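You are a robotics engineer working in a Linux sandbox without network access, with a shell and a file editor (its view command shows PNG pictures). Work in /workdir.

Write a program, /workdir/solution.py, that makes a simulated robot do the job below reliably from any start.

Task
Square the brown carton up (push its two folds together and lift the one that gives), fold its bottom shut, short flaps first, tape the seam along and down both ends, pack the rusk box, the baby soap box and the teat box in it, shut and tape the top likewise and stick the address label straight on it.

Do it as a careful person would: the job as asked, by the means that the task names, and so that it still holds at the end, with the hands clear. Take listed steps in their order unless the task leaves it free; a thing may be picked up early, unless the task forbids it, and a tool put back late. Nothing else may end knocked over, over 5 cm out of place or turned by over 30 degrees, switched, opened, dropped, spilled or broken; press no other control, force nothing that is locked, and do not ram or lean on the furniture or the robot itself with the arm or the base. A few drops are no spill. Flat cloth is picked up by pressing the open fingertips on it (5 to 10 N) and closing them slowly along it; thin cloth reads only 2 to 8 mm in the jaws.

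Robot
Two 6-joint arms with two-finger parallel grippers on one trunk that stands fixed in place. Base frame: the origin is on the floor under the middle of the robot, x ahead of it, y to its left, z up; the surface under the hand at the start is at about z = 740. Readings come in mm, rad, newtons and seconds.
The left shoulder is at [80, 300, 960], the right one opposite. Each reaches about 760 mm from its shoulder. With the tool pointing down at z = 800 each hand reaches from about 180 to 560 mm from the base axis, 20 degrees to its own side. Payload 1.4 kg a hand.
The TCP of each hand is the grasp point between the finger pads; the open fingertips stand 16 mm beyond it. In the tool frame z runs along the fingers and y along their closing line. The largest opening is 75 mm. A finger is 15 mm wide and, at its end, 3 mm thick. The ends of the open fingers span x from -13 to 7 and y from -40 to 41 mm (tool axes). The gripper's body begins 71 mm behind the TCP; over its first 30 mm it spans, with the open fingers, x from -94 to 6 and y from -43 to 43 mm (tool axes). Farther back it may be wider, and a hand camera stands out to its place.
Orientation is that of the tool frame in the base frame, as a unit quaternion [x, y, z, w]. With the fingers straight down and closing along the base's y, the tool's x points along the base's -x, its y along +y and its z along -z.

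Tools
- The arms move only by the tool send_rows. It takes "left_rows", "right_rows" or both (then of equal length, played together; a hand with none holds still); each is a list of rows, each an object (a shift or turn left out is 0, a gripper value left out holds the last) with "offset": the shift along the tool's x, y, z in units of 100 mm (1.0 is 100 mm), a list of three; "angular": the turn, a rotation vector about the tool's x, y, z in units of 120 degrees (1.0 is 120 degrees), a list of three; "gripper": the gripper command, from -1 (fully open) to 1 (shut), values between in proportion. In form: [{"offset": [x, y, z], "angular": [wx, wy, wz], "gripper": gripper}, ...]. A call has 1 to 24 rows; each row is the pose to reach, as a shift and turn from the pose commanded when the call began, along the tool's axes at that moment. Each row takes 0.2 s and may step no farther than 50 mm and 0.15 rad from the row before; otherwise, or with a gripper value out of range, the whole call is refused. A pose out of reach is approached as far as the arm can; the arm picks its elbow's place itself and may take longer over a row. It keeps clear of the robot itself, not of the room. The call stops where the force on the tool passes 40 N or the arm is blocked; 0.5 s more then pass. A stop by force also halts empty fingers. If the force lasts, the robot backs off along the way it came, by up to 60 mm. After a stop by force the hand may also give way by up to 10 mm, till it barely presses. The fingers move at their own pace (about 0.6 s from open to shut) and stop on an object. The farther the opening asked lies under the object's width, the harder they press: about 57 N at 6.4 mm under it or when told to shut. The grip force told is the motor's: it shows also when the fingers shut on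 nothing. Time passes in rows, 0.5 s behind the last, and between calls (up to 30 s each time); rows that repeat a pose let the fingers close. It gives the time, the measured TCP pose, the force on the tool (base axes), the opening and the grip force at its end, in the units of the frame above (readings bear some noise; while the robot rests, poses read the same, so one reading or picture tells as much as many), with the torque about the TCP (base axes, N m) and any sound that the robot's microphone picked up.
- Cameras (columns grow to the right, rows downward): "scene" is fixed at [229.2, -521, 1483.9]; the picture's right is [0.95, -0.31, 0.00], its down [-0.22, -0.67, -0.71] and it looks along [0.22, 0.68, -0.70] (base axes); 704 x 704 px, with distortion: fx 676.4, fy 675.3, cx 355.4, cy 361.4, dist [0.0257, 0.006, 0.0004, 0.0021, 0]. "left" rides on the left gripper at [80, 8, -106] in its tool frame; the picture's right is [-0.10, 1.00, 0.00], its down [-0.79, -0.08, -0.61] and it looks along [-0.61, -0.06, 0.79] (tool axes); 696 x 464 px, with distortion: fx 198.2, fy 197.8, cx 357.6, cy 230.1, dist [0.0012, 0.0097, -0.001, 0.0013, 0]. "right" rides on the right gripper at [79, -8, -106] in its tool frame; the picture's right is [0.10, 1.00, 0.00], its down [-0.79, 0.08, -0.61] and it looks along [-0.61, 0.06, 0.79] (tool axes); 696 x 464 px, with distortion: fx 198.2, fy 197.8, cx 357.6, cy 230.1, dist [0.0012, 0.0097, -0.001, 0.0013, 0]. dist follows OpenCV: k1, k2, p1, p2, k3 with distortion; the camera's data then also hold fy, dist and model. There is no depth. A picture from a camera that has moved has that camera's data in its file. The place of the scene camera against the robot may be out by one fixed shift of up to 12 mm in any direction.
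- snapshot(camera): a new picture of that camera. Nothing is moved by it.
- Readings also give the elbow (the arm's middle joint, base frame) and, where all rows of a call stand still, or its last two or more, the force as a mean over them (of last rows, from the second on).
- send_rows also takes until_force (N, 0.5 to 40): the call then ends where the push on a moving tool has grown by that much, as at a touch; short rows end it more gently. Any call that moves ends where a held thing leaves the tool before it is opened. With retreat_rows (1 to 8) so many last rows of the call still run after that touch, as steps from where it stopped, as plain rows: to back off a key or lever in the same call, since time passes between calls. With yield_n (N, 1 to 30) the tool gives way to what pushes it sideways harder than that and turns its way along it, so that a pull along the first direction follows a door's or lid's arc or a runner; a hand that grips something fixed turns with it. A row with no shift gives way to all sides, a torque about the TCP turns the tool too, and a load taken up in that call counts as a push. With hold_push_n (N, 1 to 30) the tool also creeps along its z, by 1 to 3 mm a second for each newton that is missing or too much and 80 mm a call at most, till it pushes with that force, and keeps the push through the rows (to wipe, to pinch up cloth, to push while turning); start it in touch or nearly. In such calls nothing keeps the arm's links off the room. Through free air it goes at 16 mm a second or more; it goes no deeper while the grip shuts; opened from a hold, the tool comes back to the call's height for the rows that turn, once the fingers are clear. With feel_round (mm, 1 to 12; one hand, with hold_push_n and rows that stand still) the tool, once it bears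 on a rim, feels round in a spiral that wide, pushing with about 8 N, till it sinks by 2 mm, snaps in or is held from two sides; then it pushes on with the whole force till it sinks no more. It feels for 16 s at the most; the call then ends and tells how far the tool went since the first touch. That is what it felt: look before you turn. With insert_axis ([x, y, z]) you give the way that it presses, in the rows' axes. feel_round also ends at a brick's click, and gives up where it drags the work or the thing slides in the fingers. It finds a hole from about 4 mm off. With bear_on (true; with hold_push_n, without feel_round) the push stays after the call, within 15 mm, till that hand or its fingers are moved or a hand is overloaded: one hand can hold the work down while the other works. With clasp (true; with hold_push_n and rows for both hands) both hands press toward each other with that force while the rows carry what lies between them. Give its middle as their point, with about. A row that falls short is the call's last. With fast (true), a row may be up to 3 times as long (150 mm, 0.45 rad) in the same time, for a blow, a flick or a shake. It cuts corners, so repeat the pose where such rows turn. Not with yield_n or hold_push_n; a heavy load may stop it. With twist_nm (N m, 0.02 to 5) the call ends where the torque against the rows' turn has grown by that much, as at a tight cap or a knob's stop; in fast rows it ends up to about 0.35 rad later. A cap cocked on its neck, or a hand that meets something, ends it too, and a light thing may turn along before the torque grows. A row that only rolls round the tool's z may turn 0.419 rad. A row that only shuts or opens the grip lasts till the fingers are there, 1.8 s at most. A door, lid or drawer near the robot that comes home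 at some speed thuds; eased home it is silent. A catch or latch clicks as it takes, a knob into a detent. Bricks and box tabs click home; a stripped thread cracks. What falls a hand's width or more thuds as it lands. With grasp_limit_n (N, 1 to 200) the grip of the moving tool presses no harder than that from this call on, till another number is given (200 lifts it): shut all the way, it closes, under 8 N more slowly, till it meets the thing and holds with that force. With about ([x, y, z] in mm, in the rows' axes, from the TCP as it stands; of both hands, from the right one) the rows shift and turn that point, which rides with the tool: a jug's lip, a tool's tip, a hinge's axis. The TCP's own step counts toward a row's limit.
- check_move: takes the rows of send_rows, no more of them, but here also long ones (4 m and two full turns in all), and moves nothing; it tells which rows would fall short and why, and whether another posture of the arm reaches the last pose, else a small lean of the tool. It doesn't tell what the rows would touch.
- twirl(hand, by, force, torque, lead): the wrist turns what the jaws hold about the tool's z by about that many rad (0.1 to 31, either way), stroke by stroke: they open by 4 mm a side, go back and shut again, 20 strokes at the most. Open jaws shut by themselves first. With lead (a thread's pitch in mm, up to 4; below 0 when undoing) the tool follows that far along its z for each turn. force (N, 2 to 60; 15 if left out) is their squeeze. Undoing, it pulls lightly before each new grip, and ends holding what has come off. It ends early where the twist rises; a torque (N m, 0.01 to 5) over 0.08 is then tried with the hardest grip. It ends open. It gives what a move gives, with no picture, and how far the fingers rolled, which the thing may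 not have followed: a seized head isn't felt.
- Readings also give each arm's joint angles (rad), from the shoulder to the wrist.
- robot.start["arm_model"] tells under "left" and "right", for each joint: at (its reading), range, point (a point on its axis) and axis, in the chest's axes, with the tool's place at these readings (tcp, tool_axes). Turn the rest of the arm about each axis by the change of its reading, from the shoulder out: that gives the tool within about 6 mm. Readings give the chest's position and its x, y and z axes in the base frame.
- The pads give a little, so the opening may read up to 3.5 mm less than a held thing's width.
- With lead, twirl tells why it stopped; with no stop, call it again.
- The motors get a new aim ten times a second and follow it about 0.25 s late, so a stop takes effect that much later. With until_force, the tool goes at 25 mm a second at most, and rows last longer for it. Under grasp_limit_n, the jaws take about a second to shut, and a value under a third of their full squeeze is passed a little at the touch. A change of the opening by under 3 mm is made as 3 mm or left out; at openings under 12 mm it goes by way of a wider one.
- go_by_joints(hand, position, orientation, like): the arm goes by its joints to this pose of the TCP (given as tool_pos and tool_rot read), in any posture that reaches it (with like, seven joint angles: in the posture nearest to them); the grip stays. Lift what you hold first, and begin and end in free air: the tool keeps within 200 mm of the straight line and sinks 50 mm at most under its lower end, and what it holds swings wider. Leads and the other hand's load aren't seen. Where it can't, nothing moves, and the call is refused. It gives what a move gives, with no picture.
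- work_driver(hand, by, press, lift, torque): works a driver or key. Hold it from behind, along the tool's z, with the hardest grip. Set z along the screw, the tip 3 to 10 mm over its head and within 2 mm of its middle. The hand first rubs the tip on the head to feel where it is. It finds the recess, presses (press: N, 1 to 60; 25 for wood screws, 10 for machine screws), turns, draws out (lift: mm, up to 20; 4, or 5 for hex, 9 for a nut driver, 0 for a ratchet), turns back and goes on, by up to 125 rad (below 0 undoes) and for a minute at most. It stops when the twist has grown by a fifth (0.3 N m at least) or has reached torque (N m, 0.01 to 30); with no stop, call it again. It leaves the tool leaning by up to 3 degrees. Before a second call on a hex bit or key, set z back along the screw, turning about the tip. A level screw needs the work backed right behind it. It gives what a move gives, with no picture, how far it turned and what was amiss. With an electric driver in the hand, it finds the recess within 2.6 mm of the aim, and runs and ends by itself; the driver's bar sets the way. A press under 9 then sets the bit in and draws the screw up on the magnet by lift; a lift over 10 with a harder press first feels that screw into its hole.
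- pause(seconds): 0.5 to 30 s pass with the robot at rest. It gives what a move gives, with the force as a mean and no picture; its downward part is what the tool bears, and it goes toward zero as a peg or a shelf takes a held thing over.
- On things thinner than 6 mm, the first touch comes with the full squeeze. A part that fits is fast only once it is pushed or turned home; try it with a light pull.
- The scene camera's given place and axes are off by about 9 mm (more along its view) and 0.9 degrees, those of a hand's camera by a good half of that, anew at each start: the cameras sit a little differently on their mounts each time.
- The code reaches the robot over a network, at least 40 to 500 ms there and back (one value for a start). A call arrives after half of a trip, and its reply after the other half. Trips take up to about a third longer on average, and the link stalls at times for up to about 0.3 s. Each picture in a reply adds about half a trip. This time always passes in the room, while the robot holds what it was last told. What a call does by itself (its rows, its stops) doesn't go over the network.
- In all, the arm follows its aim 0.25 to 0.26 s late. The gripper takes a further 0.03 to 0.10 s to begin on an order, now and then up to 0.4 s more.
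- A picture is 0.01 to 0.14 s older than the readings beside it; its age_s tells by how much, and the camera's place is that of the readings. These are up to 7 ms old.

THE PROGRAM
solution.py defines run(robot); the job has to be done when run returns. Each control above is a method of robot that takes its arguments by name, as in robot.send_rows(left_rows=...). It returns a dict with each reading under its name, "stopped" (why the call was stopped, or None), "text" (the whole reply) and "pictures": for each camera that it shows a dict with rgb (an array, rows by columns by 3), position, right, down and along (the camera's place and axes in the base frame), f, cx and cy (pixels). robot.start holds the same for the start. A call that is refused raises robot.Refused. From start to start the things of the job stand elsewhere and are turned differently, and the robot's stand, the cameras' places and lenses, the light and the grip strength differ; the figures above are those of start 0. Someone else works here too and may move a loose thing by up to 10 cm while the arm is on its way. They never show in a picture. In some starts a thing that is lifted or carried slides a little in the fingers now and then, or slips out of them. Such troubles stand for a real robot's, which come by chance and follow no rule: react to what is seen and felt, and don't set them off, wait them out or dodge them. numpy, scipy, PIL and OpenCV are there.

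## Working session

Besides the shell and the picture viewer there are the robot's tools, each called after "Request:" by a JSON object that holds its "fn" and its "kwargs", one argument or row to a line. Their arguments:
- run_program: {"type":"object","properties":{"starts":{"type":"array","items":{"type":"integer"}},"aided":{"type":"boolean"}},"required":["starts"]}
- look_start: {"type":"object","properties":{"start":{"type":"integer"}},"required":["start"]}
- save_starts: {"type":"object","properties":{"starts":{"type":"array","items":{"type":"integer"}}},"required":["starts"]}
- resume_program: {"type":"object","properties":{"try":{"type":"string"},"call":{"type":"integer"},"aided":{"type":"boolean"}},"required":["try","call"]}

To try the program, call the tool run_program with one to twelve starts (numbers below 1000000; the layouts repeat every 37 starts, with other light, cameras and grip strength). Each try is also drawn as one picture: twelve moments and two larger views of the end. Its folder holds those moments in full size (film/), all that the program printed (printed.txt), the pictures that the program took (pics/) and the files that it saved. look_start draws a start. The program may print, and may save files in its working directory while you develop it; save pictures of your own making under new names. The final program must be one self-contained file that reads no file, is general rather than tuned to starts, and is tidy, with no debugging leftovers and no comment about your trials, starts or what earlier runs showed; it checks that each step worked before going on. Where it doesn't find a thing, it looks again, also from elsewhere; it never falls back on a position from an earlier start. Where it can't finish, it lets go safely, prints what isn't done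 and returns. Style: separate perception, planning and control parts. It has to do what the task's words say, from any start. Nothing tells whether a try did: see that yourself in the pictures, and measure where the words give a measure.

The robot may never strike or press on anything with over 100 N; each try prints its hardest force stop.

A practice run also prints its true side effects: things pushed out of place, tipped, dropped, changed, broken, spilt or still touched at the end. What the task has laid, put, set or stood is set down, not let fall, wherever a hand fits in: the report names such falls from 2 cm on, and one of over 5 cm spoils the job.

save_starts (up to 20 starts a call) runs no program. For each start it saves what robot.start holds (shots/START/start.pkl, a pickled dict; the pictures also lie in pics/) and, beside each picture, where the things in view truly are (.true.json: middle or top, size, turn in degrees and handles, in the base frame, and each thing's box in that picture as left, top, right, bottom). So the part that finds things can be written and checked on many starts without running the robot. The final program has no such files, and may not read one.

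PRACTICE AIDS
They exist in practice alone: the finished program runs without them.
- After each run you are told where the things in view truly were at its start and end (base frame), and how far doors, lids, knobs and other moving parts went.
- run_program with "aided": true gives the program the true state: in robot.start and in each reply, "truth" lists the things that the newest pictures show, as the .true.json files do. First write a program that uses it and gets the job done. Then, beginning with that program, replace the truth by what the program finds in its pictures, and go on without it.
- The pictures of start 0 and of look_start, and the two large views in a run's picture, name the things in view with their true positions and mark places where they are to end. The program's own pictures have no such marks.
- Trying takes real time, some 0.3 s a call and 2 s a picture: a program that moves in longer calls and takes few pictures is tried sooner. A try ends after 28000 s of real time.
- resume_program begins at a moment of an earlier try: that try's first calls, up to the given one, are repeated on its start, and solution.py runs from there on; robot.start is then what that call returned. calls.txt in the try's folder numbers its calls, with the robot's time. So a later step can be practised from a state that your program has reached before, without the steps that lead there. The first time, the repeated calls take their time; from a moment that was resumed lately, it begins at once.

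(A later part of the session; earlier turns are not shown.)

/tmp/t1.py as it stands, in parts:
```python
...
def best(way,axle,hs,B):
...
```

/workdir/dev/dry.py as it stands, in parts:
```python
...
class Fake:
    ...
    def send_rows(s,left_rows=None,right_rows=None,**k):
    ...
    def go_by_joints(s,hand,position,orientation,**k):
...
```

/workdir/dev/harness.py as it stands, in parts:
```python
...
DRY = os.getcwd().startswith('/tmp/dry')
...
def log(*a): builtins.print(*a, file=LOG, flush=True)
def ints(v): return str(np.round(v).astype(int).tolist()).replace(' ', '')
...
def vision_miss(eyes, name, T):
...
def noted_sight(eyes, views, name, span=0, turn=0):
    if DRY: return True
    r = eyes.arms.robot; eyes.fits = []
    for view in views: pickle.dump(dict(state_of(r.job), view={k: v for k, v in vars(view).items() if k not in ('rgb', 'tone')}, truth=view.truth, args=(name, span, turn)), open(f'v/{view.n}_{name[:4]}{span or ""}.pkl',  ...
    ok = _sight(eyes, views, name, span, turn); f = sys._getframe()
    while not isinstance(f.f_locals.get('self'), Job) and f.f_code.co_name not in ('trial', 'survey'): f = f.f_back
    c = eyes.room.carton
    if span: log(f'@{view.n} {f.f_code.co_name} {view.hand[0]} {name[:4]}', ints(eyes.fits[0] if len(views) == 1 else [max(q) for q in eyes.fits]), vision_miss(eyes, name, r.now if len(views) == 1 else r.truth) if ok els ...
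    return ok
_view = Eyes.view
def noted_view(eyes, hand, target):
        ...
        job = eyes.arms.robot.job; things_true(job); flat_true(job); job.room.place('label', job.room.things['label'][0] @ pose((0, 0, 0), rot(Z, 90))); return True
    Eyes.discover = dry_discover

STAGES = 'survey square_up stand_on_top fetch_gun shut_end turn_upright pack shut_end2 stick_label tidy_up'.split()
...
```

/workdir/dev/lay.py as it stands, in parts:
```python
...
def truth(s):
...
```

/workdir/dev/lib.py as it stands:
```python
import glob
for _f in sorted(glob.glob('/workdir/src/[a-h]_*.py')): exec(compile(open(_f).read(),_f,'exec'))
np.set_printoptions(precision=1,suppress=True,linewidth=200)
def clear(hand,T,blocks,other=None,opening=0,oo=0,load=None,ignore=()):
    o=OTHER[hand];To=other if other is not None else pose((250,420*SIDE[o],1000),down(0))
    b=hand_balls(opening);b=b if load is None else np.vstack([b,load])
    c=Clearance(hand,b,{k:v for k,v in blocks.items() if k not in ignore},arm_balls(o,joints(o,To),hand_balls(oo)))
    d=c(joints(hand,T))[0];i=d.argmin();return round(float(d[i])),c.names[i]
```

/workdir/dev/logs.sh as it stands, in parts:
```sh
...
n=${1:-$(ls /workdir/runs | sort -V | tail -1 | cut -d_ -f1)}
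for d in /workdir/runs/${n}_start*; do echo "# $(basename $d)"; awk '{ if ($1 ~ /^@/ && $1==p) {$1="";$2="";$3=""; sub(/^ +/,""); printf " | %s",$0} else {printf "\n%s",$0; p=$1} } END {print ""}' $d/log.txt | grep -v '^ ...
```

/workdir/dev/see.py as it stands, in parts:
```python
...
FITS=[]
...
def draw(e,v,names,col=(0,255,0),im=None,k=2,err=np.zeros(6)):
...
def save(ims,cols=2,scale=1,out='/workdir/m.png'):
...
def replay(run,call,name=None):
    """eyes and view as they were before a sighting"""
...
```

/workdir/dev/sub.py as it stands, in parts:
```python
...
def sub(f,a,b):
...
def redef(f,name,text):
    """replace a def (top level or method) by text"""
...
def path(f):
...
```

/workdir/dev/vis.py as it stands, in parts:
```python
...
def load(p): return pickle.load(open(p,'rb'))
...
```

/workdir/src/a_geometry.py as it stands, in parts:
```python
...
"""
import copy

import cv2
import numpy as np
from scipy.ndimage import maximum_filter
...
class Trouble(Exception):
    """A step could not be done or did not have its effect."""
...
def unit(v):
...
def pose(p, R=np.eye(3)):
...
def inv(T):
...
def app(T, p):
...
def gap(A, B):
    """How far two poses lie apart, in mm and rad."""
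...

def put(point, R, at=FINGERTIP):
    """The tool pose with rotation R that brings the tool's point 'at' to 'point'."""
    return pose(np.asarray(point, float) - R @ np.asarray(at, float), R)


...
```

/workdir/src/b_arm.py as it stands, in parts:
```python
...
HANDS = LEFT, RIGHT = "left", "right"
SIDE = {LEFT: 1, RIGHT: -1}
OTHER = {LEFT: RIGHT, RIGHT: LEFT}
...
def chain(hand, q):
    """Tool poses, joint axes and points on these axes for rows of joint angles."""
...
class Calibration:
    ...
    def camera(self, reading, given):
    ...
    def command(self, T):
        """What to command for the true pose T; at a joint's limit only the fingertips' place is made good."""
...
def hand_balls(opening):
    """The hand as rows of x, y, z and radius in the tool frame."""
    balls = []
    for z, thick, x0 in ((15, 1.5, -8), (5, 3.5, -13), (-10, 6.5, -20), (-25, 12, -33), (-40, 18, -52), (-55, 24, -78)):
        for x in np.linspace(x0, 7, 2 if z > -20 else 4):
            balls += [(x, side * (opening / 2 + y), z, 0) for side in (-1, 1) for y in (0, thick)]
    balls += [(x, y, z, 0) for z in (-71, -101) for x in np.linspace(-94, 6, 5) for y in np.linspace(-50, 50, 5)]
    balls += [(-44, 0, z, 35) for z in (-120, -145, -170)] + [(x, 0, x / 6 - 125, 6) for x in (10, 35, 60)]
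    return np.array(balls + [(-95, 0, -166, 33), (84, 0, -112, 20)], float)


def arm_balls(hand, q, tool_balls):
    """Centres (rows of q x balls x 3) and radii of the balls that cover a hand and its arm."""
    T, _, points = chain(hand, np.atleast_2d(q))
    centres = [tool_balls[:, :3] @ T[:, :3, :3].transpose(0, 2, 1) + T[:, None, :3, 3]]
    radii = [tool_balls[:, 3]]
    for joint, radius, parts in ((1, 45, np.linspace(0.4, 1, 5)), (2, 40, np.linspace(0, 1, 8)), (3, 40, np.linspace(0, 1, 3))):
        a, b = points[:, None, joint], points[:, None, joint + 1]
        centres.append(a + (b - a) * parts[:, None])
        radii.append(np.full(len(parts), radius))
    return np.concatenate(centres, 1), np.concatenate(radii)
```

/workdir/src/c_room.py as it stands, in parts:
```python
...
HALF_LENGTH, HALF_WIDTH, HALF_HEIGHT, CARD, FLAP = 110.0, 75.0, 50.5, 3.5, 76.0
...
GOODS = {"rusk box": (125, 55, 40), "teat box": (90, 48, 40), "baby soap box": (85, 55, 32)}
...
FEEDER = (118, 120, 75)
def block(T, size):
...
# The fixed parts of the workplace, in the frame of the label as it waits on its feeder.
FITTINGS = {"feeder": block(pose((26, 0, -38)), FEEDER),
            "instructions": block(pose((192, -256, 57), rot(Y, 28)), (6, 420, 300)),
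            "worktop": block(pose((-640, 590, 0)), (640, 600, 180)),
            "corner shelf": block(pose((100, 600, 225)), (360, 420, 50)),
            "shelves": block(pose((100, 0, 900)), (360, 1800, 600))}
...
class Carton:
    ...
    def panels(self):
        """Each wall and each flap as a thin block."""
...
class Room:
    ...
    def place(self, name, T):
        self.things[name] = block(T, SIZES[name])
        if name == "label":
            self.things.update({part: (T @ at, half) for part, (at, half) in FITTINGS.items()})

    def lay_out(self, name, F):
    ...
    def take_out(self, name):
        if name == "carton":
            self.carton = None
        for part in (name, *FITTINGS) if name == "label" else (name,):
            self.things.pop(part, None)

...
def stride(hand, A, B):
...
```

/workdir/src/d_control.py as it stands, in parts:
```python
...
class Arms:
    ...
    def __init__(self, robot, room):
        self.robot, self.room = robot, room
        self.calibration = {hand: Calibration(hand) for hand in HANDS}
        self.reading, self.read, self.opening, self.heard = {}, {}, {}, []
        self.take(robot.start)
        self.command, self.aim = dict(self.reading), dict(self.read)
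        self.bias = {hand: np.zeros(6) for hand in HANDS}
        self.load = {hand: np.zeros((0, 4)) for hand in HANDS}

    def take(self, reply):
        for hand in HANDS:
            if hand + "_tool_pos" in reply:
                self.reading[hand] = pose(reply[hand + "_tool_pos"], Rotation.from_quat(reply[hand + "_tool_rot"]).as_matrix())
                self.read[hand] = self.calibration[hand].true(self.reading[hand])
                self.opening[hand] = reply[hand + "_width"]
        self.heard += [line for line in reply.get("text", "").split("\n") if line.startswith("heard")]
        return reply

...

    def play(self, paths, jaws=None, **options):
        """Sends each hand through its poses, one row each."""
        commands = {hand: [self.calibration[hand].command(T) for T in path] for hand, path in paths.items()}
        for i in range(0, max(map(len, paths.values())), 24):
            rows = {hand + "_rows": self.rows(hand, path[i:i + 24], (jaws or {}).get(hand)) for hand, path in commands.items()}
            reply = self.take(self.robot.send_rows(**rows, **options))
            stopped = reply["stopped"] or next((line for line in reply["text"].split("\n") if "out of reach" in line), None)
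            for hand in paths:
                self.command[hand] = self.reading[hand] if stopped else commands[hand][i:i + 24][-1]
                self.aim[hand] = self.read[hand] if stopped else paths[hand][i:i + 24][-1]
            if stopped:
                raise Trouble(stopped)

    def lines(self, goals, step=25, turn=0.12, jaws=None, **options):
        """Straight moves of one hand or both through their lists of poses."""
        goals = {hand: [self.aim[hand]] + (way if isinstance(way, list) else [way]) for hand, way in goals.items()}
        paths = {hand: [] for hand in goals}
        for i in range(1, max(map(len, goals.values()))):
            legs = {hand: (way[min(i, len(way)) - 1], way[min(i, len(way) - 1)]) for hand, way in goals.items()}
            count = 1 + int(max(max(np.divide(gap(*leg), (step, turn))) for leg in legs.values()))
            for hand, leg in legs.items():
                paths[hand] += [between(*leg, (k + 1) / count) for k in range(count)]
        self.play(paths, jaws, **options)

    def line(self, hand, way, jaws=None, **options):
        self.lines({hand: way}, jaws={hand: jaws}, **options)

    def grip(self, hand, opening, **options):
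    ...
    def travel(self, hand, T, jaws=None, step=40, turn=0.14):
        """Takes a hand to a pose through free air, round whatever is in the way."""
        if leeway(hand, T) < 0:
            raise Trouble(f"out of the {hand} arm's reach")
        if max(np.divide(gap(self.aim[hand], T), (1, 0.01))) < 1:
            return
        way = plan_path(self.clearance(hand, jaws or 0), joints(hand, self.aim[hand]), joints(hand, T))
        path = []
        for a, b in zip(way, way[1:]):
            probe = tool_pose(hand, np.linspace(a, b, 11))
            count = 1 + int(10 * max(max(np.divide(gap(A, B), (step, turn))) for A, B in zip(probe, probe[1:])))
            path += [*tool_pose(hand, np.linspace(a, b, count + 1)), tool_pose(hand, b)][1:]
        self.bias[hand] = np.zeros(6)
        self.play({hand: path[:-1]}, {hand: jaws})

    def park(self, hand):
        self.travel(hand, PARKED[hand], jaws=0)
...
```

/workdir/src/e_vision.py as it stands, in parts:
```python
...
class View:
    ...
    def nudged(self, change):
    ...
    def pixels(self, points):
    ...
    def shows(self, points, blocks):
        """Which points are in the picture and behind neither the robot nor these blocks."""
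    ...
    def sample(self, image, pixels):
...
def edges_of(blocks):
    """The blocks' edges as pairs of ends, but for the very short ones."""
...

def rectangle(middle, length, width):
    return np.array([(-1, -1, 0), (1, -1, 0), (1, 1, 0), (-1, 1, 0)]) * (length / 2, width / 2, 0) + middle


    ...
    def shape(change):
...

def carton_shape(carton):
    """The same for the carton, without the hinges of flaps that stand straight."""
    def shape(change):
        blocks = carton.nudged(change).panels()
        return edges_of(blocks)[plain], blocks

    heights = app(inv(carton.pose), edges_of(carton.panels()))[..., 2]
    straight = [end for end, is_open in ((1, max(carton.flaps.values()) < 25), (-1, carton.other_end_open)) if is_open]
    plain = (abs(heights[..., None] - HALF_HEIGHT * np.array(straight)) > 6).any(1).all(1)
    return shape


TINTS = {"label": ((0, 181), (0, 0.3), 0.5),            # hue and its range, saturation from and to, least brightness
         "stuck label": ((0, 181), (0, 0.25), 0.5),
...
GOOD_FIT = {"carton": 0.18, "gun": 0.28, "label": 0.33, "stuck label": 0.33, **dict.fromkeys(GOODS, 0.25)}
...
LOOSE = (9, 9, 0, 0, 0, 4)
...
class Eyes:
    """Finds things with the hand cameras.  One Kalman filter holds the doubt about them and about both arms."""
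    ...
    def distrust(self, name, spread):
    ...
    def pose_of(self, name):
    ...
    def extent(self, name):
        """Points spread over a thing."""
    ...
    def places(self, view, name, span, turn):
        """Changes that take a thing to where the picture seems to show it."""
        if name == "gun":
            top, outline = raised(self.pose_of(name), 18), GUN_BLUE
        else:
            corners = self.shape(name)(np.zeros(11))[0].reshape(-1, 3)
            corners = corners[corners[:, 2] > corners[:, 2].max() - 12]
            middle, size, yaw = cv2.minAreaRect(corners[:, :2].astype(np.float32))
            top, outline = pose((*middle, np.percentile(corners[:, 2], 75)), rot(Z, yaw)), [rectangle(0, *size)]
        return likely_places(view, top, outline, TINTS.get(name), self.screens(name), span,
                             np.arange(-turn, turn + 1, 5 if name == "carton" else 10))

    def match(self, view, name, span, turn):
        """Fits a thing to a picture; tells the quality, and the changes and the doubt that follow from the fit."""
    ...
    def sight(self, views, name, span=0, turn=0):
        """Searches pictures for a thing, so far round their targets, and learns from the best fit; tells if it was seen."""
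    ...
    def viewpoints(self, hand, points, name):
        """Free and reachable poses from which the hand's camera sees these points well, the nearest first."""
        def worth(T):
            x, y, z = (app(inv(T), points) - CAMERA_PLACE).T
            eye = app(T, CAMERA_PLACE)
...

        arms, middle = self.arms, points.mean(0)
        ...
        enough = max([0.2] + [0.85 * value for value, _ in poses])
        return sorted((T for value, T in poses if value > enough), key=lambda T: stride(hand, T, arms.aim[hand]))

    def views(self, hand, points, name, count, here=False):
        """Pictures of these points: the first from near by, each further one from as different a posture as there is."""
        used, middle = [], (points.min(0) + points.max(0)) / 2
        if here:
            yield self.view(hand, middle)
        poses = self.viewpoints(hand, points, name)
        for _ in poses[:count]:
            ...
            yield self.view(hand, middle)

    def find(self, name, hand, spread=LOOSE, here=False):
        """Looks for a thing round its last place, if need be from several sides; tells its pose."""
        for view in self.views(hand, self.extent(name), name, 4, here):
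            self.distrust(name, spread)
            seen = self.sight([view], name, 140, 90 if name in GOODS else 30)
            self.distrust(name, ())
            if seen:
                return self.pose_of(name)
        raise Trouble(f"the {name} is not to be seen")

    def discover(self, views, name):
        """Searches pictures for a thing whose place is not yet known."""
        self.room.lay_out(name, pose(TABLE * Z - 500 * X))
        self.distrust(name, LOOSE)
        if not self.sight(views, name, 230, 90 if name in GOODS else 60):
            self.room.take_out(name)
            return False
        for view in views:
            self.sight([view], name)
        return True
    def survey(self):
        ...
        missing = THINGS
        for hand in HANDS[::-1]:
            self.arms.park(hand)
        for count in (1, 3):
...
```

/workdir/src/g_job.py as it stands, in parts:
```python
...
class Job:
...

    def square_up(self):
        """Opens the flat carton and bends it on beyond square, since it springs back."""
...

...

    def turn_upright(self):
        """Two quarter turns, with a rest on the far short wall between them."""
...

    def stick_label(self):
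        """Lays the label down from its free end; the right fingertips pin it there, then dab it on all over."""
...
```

View /workdir/m.png

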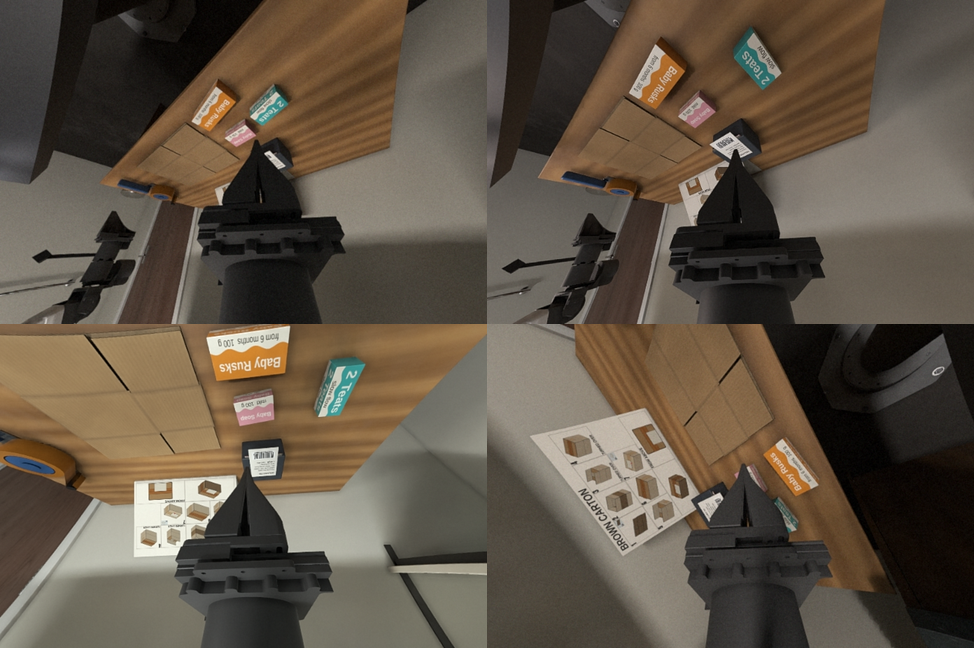

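```bash
cd /workdir; cat dev/lay.py | head -20; cat > /tmp/a.py <<'E'
import sys; sys.path.insert(0,'/workdir/dev')
from see import *
for s in (1,15,18,33):
    T=truth(s)
    print(s,{k:(v['centre'][:2],v['yaw']) for k,v in T.items() if 'flap' not in k and 'wall' not in k and 'yaw' in v})
E
python3 /tmp/a.py; ls -d runs/*start33 runs/*start1 runs/*start15 runs/*start18 2>/dev/null; python3 dev/mont.py shots/1/pics/*scene.png shots/33/pics/*scene.png shots/1/pics/*right.png shots/33/pics/*right.png -c 2 -s 0.9
```

```text
import json,glob,numpy as np
def truth(s):
    T={}
    for f in sorted(glob.glob(f'/workdir/shots/{s}/pics/*.true.json')):
        for t in json.load(open(f))['things']: T[t['name'].replace('brown carton ','')]=t
    return T
if __name__=='__main__':
    import pickle
    for s in range(37):
        T=truth(s);f=lambda k:('%4d %4d %4d'%(*T[k]['centre'][:2],T[k].get('yaw',0)) if k in T else ' '*14)
        st=pickle.load(open(f'/workdir/shots/{s}/start.pkl','rb'));p=st['pictures']['scene']
        print('%2d'%s,*[f(k)+'|' for k in ('brown carton','rusk box','baby soap box','teat box','address label','blue tape gun')],np.round(p['position']).astype(int),np.round(st['left_tool_pos'][:2]).astype(int),np.round(st['right_tool_pos'][:2]).astype(int))
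runs/080_start1
runs/081_start33Traceback (most recent call last):
  File "/tmp/a.py", line 5, in <module>
    print(s,{k:(v['centre'][:2],v['yaw']) for k,v in T.items() if 'flap' not in k and 'wall' not in k and 'yaw' in v})
                ~^^^^^^^^^^
KeyError: 'centre'
```

View /workdir/m.png

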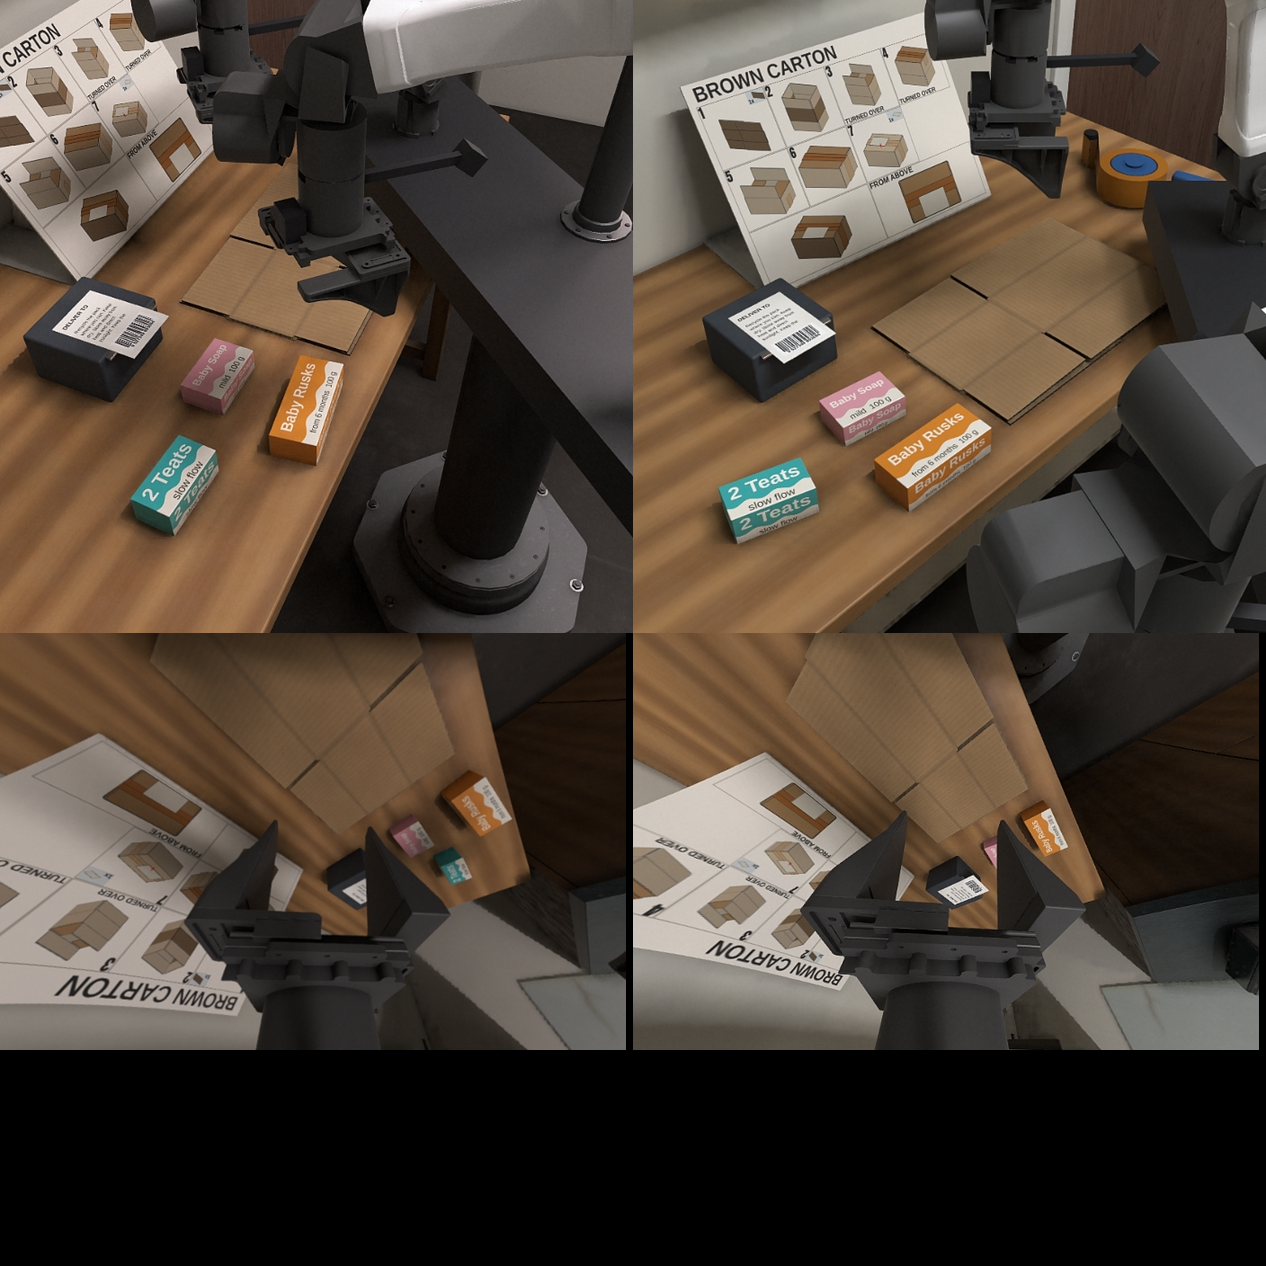

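```bash
cd /workdir; python3 dev/lay.py | cut -c1-100 | grep -E '^( 1|15|18|33| 6| 4) '; cat > /tmp/a.py <<'E'
import sys; sys.path.insert(0,'/workdir/dev')
from see import *
for run in ('080_start1','081_start33'):
    T={}
    for f in glob.glob(f'/workdir/runs/{run}/*.pkl')+glob.glob(f'/workdir/runs/{run}/v/*.pkl'):
        try: T.update(pickle.load(open(f,'rb')).get('truth',{}))
        except Exception as e: pass
    print(run,{k:(v.get('centre',v.get('top')),v.get('yaw'),v.get('size')) for k,v in T.items() if 'flap' not in k and 'wall' not in k and 'box' not in k})
E
python3 /tmp/a.py; cat dev/lab.py | head -40
```

```text
 1  312 -163 -135|  385   76 -127|  467  -15 -135|  554  120 -138|  573  -92 -135|               | [
 4  486  -45  -90|  373  177  -80|  491  170  -90|  460  292  -79|  620  190  -90|               | [
 6  386  -45  -90|  286  178  -86|  391  177  -88|  388  361 -171|  520  190  -90|               | [
15  312 -163 -135|  395   68 -137|  467  -15 -135|  565  126  120|  573  -92 -135|               | [
18  312 -163 -135|  396   64 -121|  467  -15 -135|  553  100  162|  573  -92 -135|               | [
33  382 -234 -135|  457   -5 -136|  542  -82 -143|  628   58 -152|  643 -163 -135|               | [
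080_start1 {'brown carton': ([312.0, -163.0, 742.0], -135.0, [220.0, 101.0, 4.0]), 'inside': ([280.0, -132.0, 818.0], -135.0, [208.0, 138.0]), 'address label': ([573.0, -92.0, 815.0], -135.0, [76.0, 114.0, 0.0]), 'carton leaflet': ([518.0, -472.0, 873.0], -134.0, [420.0, 193.0, 265.0]), 'label feeder': ([591.0, -110.0, 777.0], -135.0, [120.0, 118.0, 75.0]), 'cooktop dial': ([480.0, 593.0, 887.0], None, None), 'blue tape gun': ([44.0, -521.0, 769.0], -33.0, [307.0, 125.0, 58.0])}
081_start33 {'brown carton': ([382.0, -234.0, 742.0], -135.0, [220.0, 101.0, 4.0]), 'inside': ([351.0, -203.0, 818.0], -135.0, [208.0, 138.0]), 'address label': ([643.0, -163.0, 815.0], -135.0, [76.0, 114.0, 0.0]), 'carton leaflet': ([598.0, -518.0, 873.0], -139.0, [420.0, 193.0, 265.0]), 'label feeder': ([662.0, -181.0, 777.0], -135.0, [120.0, 118.0, 75.0]), 'blue tape gun': ([114.0, -585.0, 769.0], -33.0, [307.0, 125.0, 58.0])}
from lib import *
exec(open('/workdir/dev/harness.py').read().split('def things6')[1].split('def run')[0].join(['def things6','']))
def scene(on,spot=None,psi=None,**flaps):
    class J: pass
    C=carton_pose(spot or WORK_SPOTS[bool(on)][0],psi or WORK_SPOTS[bool(on)][1],on);j=J();j.room=room=Room();things6(j);room.carton=Carton(C,on)
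    room.carton.flaps.update({k.replace('_',' '):v for k,v in flaps.items()});return C,room
def qd(h,T): return np.degrees(joints(h,T)).round().astype(int).tolist()
PARK=pose((380,-430,920),down(0))
def layout(x0,y0):
    class J: pass
    j=J();j.room=room=Room();things6(j)
    for k in room.things:
        if k not in ('table','stand','mast'): room.things[k]=(moved(room.things[k][0],(x0-386,y0+45,0)),room.things[k][1])
    return room
def marg(hand,poses,blocks,opening=0,load=None,other=None):
    b=hand_balls(opening);o=OTHER[hand];b=b if load is None else np.vstack([b,load])
    c=Clearance(hand,b,blocks,arm_balls(o,joints(o,pose((150,700*SIDE[o],1000),down(0)) if other is None else other),hand_balls(0)))
    q=np.array([joints(hand,T) for T in poses]);d=c(q).min(0)
    J=np.minimum(q-JOINT_LOW,JOINT_HIGH-q);l=120*J.min()
    return (round(float(d.min())),c.names[d.argmin()]) if d.min()<l else (round(float(l)),f'J{J.min(0).argmin()+1}@{J.min(1).argmin()}')
```

```bash
cd /workdir; cat > dev/top.py <<'E'
from see import *
def top_view(run,calls,k=2.4):
    xs=np.arange(950,-200,-k);ys=np.arange(750,-950,-k);G=np.stack([*np.meshgrid(xs,ys,indexing='ij'),np.full((len(xs),len(ys)),740.)],-1)
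    out=np.zeros(G.shape,np.uint8);best=np.zeros(G.shape[:2])
    last=replay(run,calls[-1])[0]
    for c in calls:
        e,v=replay(run,c);v.camera=last.arms.calibration[v.hand].camera(v.reading,v.given)
        s=v.shows(G.reshape(-1,3),[]).reshape(G.shape[:2])*unit(v.camera[:3,3]-G)[...,2]
        im=v.sample(np.clip(v.rgb*(100/v.rgb.mean()),0,255).astype(np.uint8),v.pixels(G));m=s>best;out[m]=im[m];best[m]=s[m]
    for x in range(-100,950,100): out[int((950-x)/k),::4]=255;cv2.putText(out,str(x),(0,int((950-x)/k)),0,.35,(255,255,0))
    for y in range(-900,750,100): out[::4,int((750-y)/k)]=255;cv2.putText(out,str(y),(int((750-y)/k),10),0,.35,(255,255,0))
    return out
def calls_of(run,most): return sorted({int(f.split('/')[-1].split('_')[0]) for f in glob.glob(f'/workdir/runs/{run}/v/*.pkl')}&set(range(most)))
E
cat > /tmp/a.py <<'E'
import sys; sys.path.insert(0,'/workdir/dev')
from top import *
save([top_view(r,calls_of(r,n)) for r,n in (('085_start4',77),('081_start33',60))])
E
python3 /tmp/a.py
```

```text
(no output)
```

View /workdir/m.png

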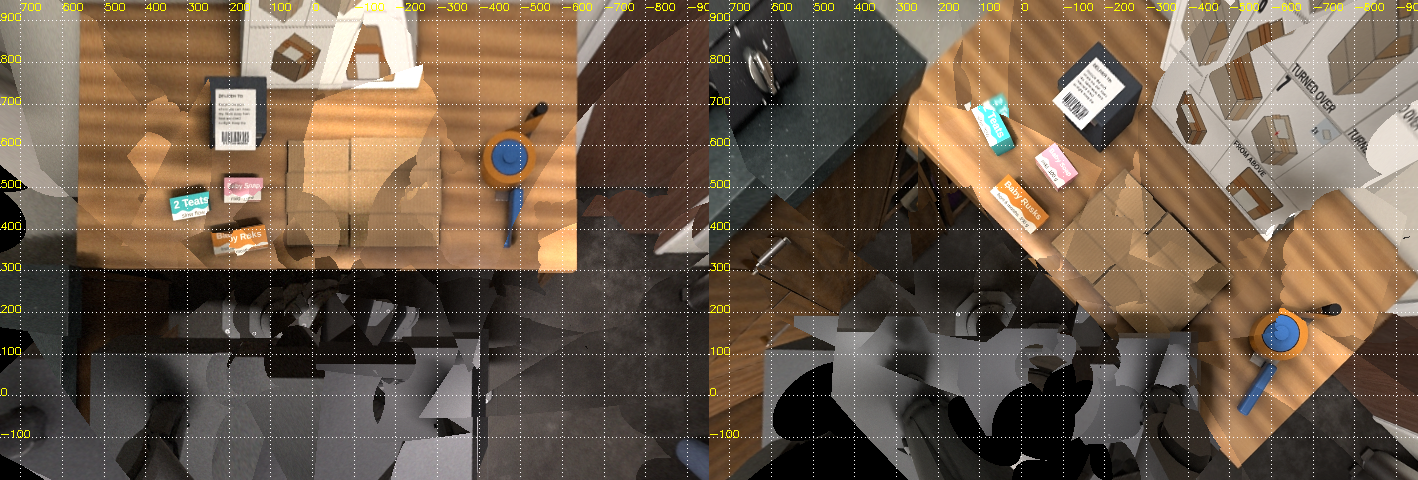

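```bash
cd /workdir; cat > dev/cq.py <<'E'
from see import *
import re
def cases(run):
    for d in sorted(glob.glob(f'/workdir/runs/{run}_start*')):
        if d.endswith('085_start20'): continue
        for l in open(d+'/log.txt'):
            m=re.match(r'@(\d+) (\w+) (\w) cart',l)
            if m and m[2]!='survey': yield os.path.basename(d),int(m[1]),m[2]+' '+m[3]
def evaluate(run='085',only=''):
    out={}
    for r,c,k in cases(run):
        if not re.search(only,k): continue
        e,v=replay(r,c,'carton');q,ch,_=e.match(v,*v.args)
        P=[(f[0][:11]+f[3])[:2] for f in FITS];b=int(np.argmax([f[2]-.05*(i>0) for i,f in enumerate(FITS)]))
        out.setdefault(k,[]).append((round(100*FITS[b][2]),round(100*max([0]+[f[2] for f,p in zip(FITS,P) if np.linalg.norm(p-P[b])>12]))))
    for k,v in out.items(): print(k,*[f'{a}/{b}' for a,b in v])
if __name__=='__main__': evaluate(*sys.argv[1:])
E
time python3 dev/cq.py; cat > /tmp/a.py <<'E'
import sys; sys.path.insert(0,'/workdir/dev')
from cq import *
ims=[]
for r,c,k in cases('085'):
    if r.endswith('start30') and k.split()[0] in('stick_label','turn_upright','square_up'):
        e,v=replay(r,c,'carton');e.sight([v],*v.args);ims.append(draw(e,v,['carton'])[:560,350:1050])
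save(ims)
E
python3 /tmp/a.py
```

```text
Traceback (most recent call last):
  File "/workdir/dev/cq.py", line 17, in <module>
    if __name__=='__main__': evaluate(*sys.argv[1:])
                                       ^^^
NameError: name 'sys' is not defined. Did you forget to import 'sys'?

real	0m0.508s
user	0m0.552s
sys	0m0.077s
```

View /workdir/m.png

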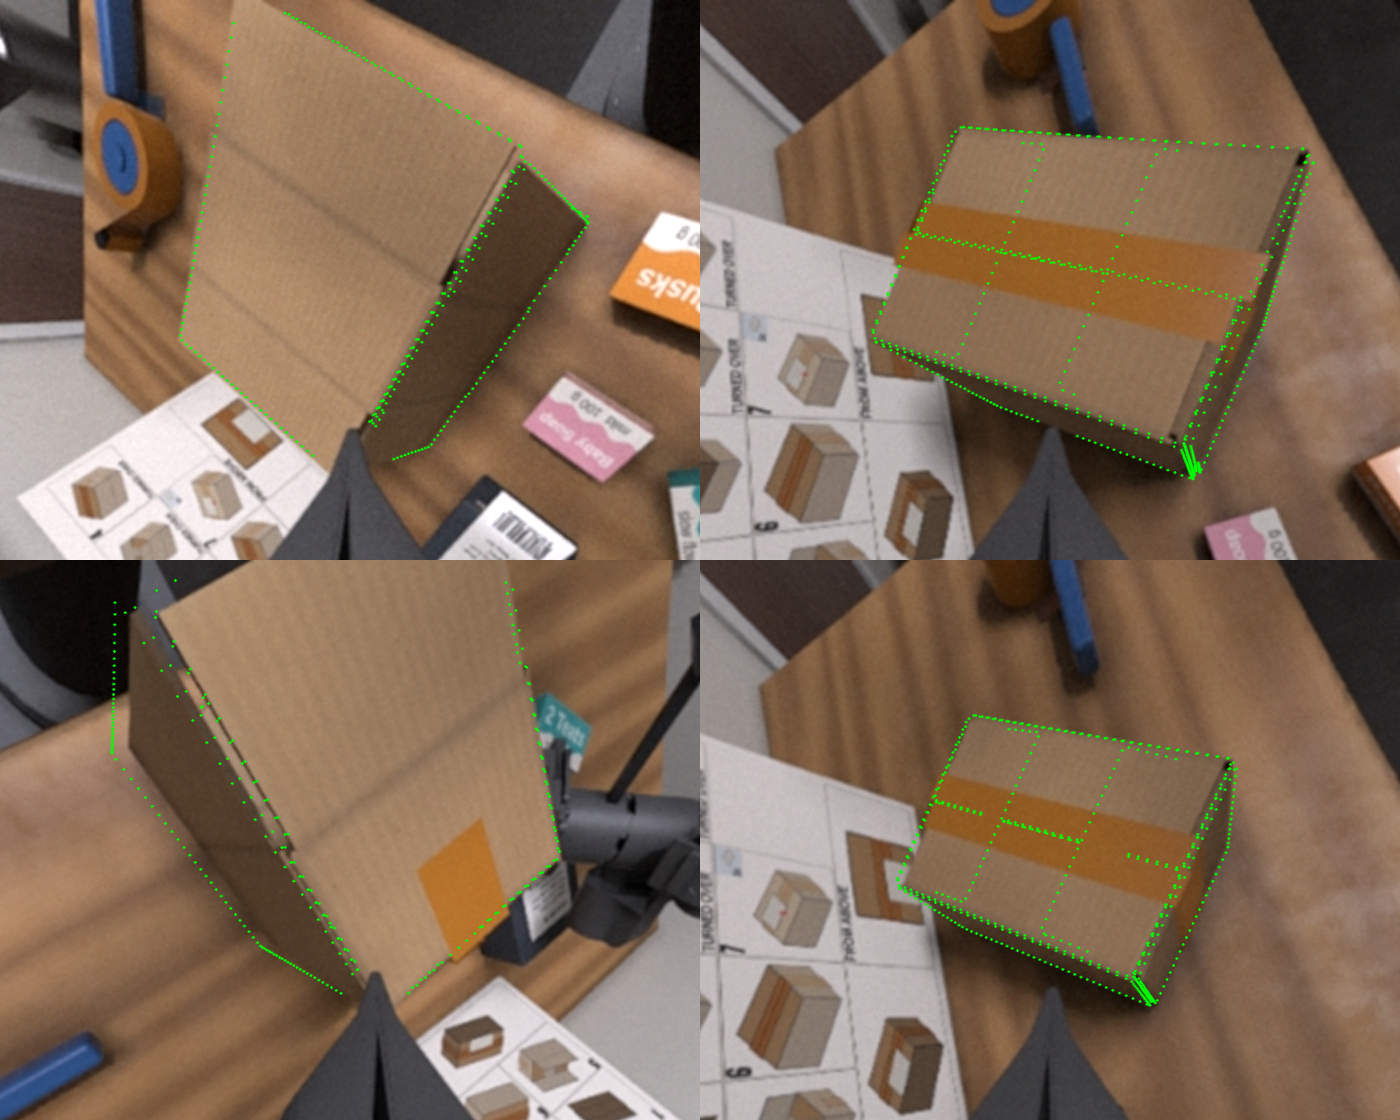

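```bash
cd /workdir; cat > /tmp/e.py <<'E'
import sys; sys.path.insert(0,'/workdir/dev')
from sub import *
sub('a','import copy\n','import copy\nimport re\nfrom contextlib import suppress\n')
sub('a','def put(','''def near(A, B, length, turn):
    return max(np.divide(gap(A, B), (length, turn))) < 1


def put(''')
sub('b','balls + [(-95, 0, -166, 33), (84, 0, -112, 20)]','balls + [(84, 0, -112, 20)]')
sub('b','''    T, _, points = chain(hand, np.atleast_2d(q))
    centres = [tool_balls[:, :3] @ T[:, :3, :3].transpose(0, 2, 1) + T[:, None, :3, 3]]
    radii = [tool_balls[:, 3]]
''','''    T, axes, points = chain(hand, np.atleast_2d(q))
    wrist_motor = points[:, None, 4] + 53 * SIDE[hand] * axes[:, None, 4]
    centres = [tool_balls[:, :3] @ T[:, :3, :3].transpose(0, 2, 1) + T[:, None, :3, 3], wrist_motor]
    radii = [tool_balls[:, 3], [36]]
''')
# room
sub('c','''FITTINGS = {"feeder": block(pose((26, 0, -38)), FEEDER),
            "instructions"''','''FITTINGS = {"instructions"''')
sub('c','''            self.things.update({part: (T @ at, half) for part, (at, half) in FITTINGS.items()})
''','''            self.things["feeder"] = block(T @ pose((26, 0, -38)), FEEDER)

    def furnish(self):
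        self.things.update({part: (self.things["label"][0] @ at, half) for part, (at, half) in FITTINGS.items()})
''')
sub('c','for part in (name, *FITTINGS) if','for part in (name, "feeder") if')
# control
sub('d','self.reading, self.read, self.opening, self.heard = {}, {}, {}, []','self.reading, self.read, self.angles, self.opening, self.heard = {}, {}, {}, {}, []\n        self.adrift = set()')
sub('d','''                self.opening[hand] = reply[hand + "_width"]
''','''                self.angles[hand], self.opening[hand] = reply[hand + "_joint angles"], reply[hand + "_width"]
''')
redef('d','play','''    def play(self, paths, jaws=None, **options):
        """Sends each hand through its poses, one row each, going on after a row that falls only slightly short."""
        commands = {hand: [self.calibration[hand].command(T) for T in path] for hand, path in paths.items()}
        done, count = 0, max(map(len, paths.values()))
        while done < count:
            rows = {hand + "_rows": self.rows(hand, path[done:done + 24], (jaws or {}).get(hand)) for hand, path in commands.items()}
            reply = self.take(self.robot.send_rows(**rows, **options))
            short = re.search(r"\\w+ hand out of reach.*?row (\\d+).*?short by ([\\d.]+) mm and ([\\d.]+) rad", reply["text"])
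            stopped = reply["stopped"] or short and (float(short[2]) > 3 or float(short[3]) > 0.06) and short[0]
            done = min(done + (int(short[1]) if short else 24), count)
            for hand in paths:
                self.command[hand] = self.reading[hand] if stopped else commands[hand][done - 1]
                self.aim[hand] = self.read[hand] if stopped else paths[hand][done - 1]
            if stopped or short:
                self.adrift |= set(paths)
            if stopped:
                raise Trouble(stopped)

    def regain(self, hand):
        """After a stop the commanded pose is known only roughly; an absolute move in free air makes it exact again."""
        if hand in self.adrift:
            T = self.command[hand]
            with suppress(self.robot.Refused):
                self.take(self.robot.go_by_joints(hand=hand, position=T[:3, 3].tolist(), like=list(self.angles[hand]),
                                                  orientation=Rotation.from_matrix(T[:3, :3]).as_quat().tolist()))
                self.adrift.remove(hand)
''')
sub('d','''        if max(np.divide(gap(self.aim[hand], T), (1, 0.01))) < 1:
            return
''','''        self.regain(hand)
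        if near(self.aim[hand], T, 1, 0.01):
            return
''')
sub('d','''        self.play({hand: path[:-1]}, {hand: jaws})
''','''        self.play({hand: path[:-1]}, {hand: jaws})
        self.regain(hand)
''')
# vision
redef('e','carton_shape','''def carton_shape(carton):
    """The same for the carton, without the hinges of flaps that stand straight and the seams of those that are shut."""
    def shape(change):
        blocks = carton.nudged(change).panels()
        return edges_of(blocks)[plain], blocks

    ends = app(inv(carton.pose), edges_of(carton.panels()))
    inner = (abs(ends.mean(1)[:, :2]) < (HALF_LENGTH - 8, HALF_WIDTH - 2.5)).all(1)
    plain = np.ones(len(ends), bool)
    for end, straight in (1, max(carton.flaps.values()) < 25), (-1, carton.other_end_open):
        plain &= ~((abs(ends[..., 2] - end * HALF_HEIGHT) < 6).all(1) & (straight | inner))
    return shape
''')
sub('e','''well, the nearest first."""''','''well, good and near ones first."""''')
sub('e','''        return sorted((T for value, T in poses if value > enough), key=lambda T: stride(hand, T, arms.aim[hand]))
''','''        poses = [(stride(hand, T, arms.aim[hand]) / 4000 - value, T) for value, T in poses if value > enough]
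        return [T for _, T in sorted(poses, key=lambda rated: rated[0])]
''')
redef('e','find','''    def find(self, name, hand, spread=LOOSE, here=False):
        """Looks round a thing's last place, from several sides till a picture bears out where it is; tells its pose."""
        for view in self.views(hand, self.extent(name), name, 5, here):
            before = self.pose_of(name)
            self.distrust(name, spread)
            seen = self.sight([view], name, 140, 90 if name in GOODS else 30)
            self.distrust(name, ())
            if seen and near(before, self.pose_of(name), 22, 0.2):
                return self.pose_of(name)
        raise Trouble(f"the {name} is not to be seen")

    def is_in_place(self, name, hand, spread=LOOSE):
        """Tells from one picture, taken where the hand is, whether a thing is still where it was found."""
        self.distrust(name, spread)
        quality, changes, _ = self.match(self.view(hand, middle_of(self.extent(name))), name, 120, 5)
        self.distrust(name, ())
        place_note(self, name, hand, quality, changes[self.slots[name]])
        return DRY or quality > GOOD_FIT[name] and np.linalg.norm(changes[self.slots[name]][:2]) < 10
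''')
sub('e','used, middle = [], (points.min(0) + points.max(0)) / 2','used, middle = [], middle_of(points)')
sub('e','def rectangle(','''def middle_of(points):
    return (points.min(0) + points.max(0)) / 2


def rectangle(''')
sub('e','''        if here:
            yield self.view(hand, middle)
        poses''','''        if here:
            yield self.view(hand, middle)
        poses''')
sub('e','''np.arange(-turn, turn + 1, 5 if name == "carton" else 10))''','''np.arange(-turn, turn + 1, 5 if name == "carton" or turn < 10 else 10))''')
sub('e','''        for hand in HANDS[::-1]:
            self.arms.park(OTHER[hand])''','''        self.room.furnish()
        for hand in HANDS[::-1]:
            self.arms.park(OTHER[hand])''')
s=open('/workdir/dev/harness.py').read()
s=s.replace("_view = Eyes.view","""def place_note(eyes, name, hand, q, ch):
    r = eyes.arms.robot; f = sys._getframe()
    while not isinstance(f.f_locals.get('self'), Job) or f.f_code.co_name in ('reach_for', 'pinch'): f = f.f_back
    if not DRY: log(f'@{r.n} glance {f.f_code.co_name} {hand[0]} {name[:4]}', ints(eyes.fits[-1]), ints(ch[:2]), vision_miss(eyes, name, r.now))
Eyes.fits = []
_view = Eyes.view""")
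s=s.replace("    while not isinstance(f.f_locals.get('self'), Job) and f.f_code.co_name not in ('trial', 'survey'): f = f.f_back\n    c = eyes","    while (not isinstance(f.f_locals.get('self'), Job) or f.f_code.co_name in ('reach_for', 'approach', 'pinch')) and f.f_code.co_name not in ('trial', 'survey'): f = f.f_back\n    c = eyes")
s=s.replace("    Eyes.discover = dry_discover","    Eyes.discover = dry_discover\n    Eyes.is_in_place = lambda *a: True")
open('/workdir/dev/harness.py','w').write(s)
E
python3 /tmp/e.py; sed -i 's/^import re$/import re,sys/' dev/cq.py; time python3 dev/cq.py; cat dev/dry.py
```

```text
approach r 38/19 43/23 40/22 41/24 37/18 38/22 41/21
square_up l 32/18 28/16 27/21 31/17 34/17 35/23 32/20
shut_end r 25/13 39/17 30/10 29/8 32/10 34/14 30/6 35/14 32/12 35/17 32/8
approach l 36/27 35/28 35/28 37/32 39/19 36/27 35/29 38/30 38/33 38/30 38/33
turn_upright l 29/24 29/23 32/24 29/18 29/24 31/25 28/24
turn_upright r 37/9 26/7 26/9 27/9 21/10 35/13 24/8
pack l 26/13 33/12 28/16 35/19 30/11 35/10 34/15 30/12 32/13 30/10 26/14 25/13 31/12 29/12 31/12 32/13 28/11 29/13 30/13
carry l 33/7 29/12 30/15 32/17
stick_label l 31/0 26/22 33/17 31/23
"""dry run: kinematics only. usage: dry.py [run call]"""
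import sys,os,pickle,runpy,copy; sys.path.insert(0,'/workdir/dev')
import numpy as np
from kin import *
class Refused(Exception): pass
class Fake:
    Refused=Refused
    def __init__(s,run=None,call=None,start=6):
        s.base=pickle.load(open(f'/workdir/shots/{start}/start.pkl','rb'));s.t=0.0
        s.T={h:pose(s.base[h+'_tool_pos'],Rot.from_quat(s.base[h+'_tool_rot']).as_matrix()) for h in SIDE};s.W={h:75. for h in SIDE}
        import json
        s.truth=json.load(open(f'/workdir/shots/{start}/pics/000_scene.true.json'))['things']+[{'name': 'blue tape gun', 'centre': [414.0, -451.0, 769.0], 'size': [307.0, 125.0, 58.0], 'yaw': -6.0, 'tilt': 0, 'foot_top_z': [740.0, 798.0], 'handles': [[319.0, -458.0, 769.0]]}]
        if run:
            s.t=float([l.split()[1] for l in open(f'/workdir/runs/{run}/calls.txt') if l.split()[0]==str(call)][0])
            for e in pickle.load(open(f'/workdir/runs/{run}/cmds.pkl','rb')):
                if e[0]<=s.t+.05: s.T={h:T.copy() for h,T in e[1].items()}
        s.start=s.reply();s.low=9
    def reply(s):
        r=dict(s.base,t=s.t,stopped=None,truth=s.truth,text='')
        for h in SIDE:
            r[h+'_tool_pos']=s.T[h][:3,3].tolist();r[h+'_tool_rot']=Rot.from_matrix(s.T[h][:3,:3]).as_quat().tolist();r[h+'_joint angles']=np.insert(ik(h,s.T[h])[0],2,0).tolist();r[h+'_width']=s.W[h]
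        return r
    def send_rows(s,left_rows=None,right_rows=None,**k):
        for h,rows in (('left',left_rows),('right',right_rows)):
            if rows:
                T0=s.T[h]
                for r in rows:
                    s.T[h]=T0@pose(np.array(r.get('offset',[0,0,0]))*100,Rot.from_rotvec(np.array(r.get('angular',[0,0,0]))*np.radians(120)).as_matrix())
                    s.low=min(s.low,margin(h,s.T[h])[0])
                    if 'gripper' in r: s.W[h]=(1-r['gripper'])*37.5
        s.t+=0.2*len(left_rows or right_rows)+.8;return s.reply()
    def go_by_joints(s,hand,position,orientation,**k):
        s.T[hand]=pose(position,Rot.from_quat(orientation).as_matrix());s.t+=3;return s.reply()
    def pause(s,seconds): s.t+=seconds;return s.reply()
    def snapshot(s,camera): s.t+=.4;return s.reply()
if __name__=='__main__':
    os.makedirs('/tmp/dry',exist_ok=True);os.chdir('/tmp/dry');P=print
    import builtins,traceback
    f=Fake(*sys.argv[1:3])
    try: runpy.run_path('/workdir/solution.py')['run'](f);P('dry ok t',round(f.t),'lowest margin',round(f.low,3))
    except Exception: builtins.print=P;P(''.join([l for l in traceback.format_exc().splitlines(True) if 'solution.py' in l or 'Error' in l]))
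real	1m15.264s
user	2m1.562s
sys	0m8.495s
```

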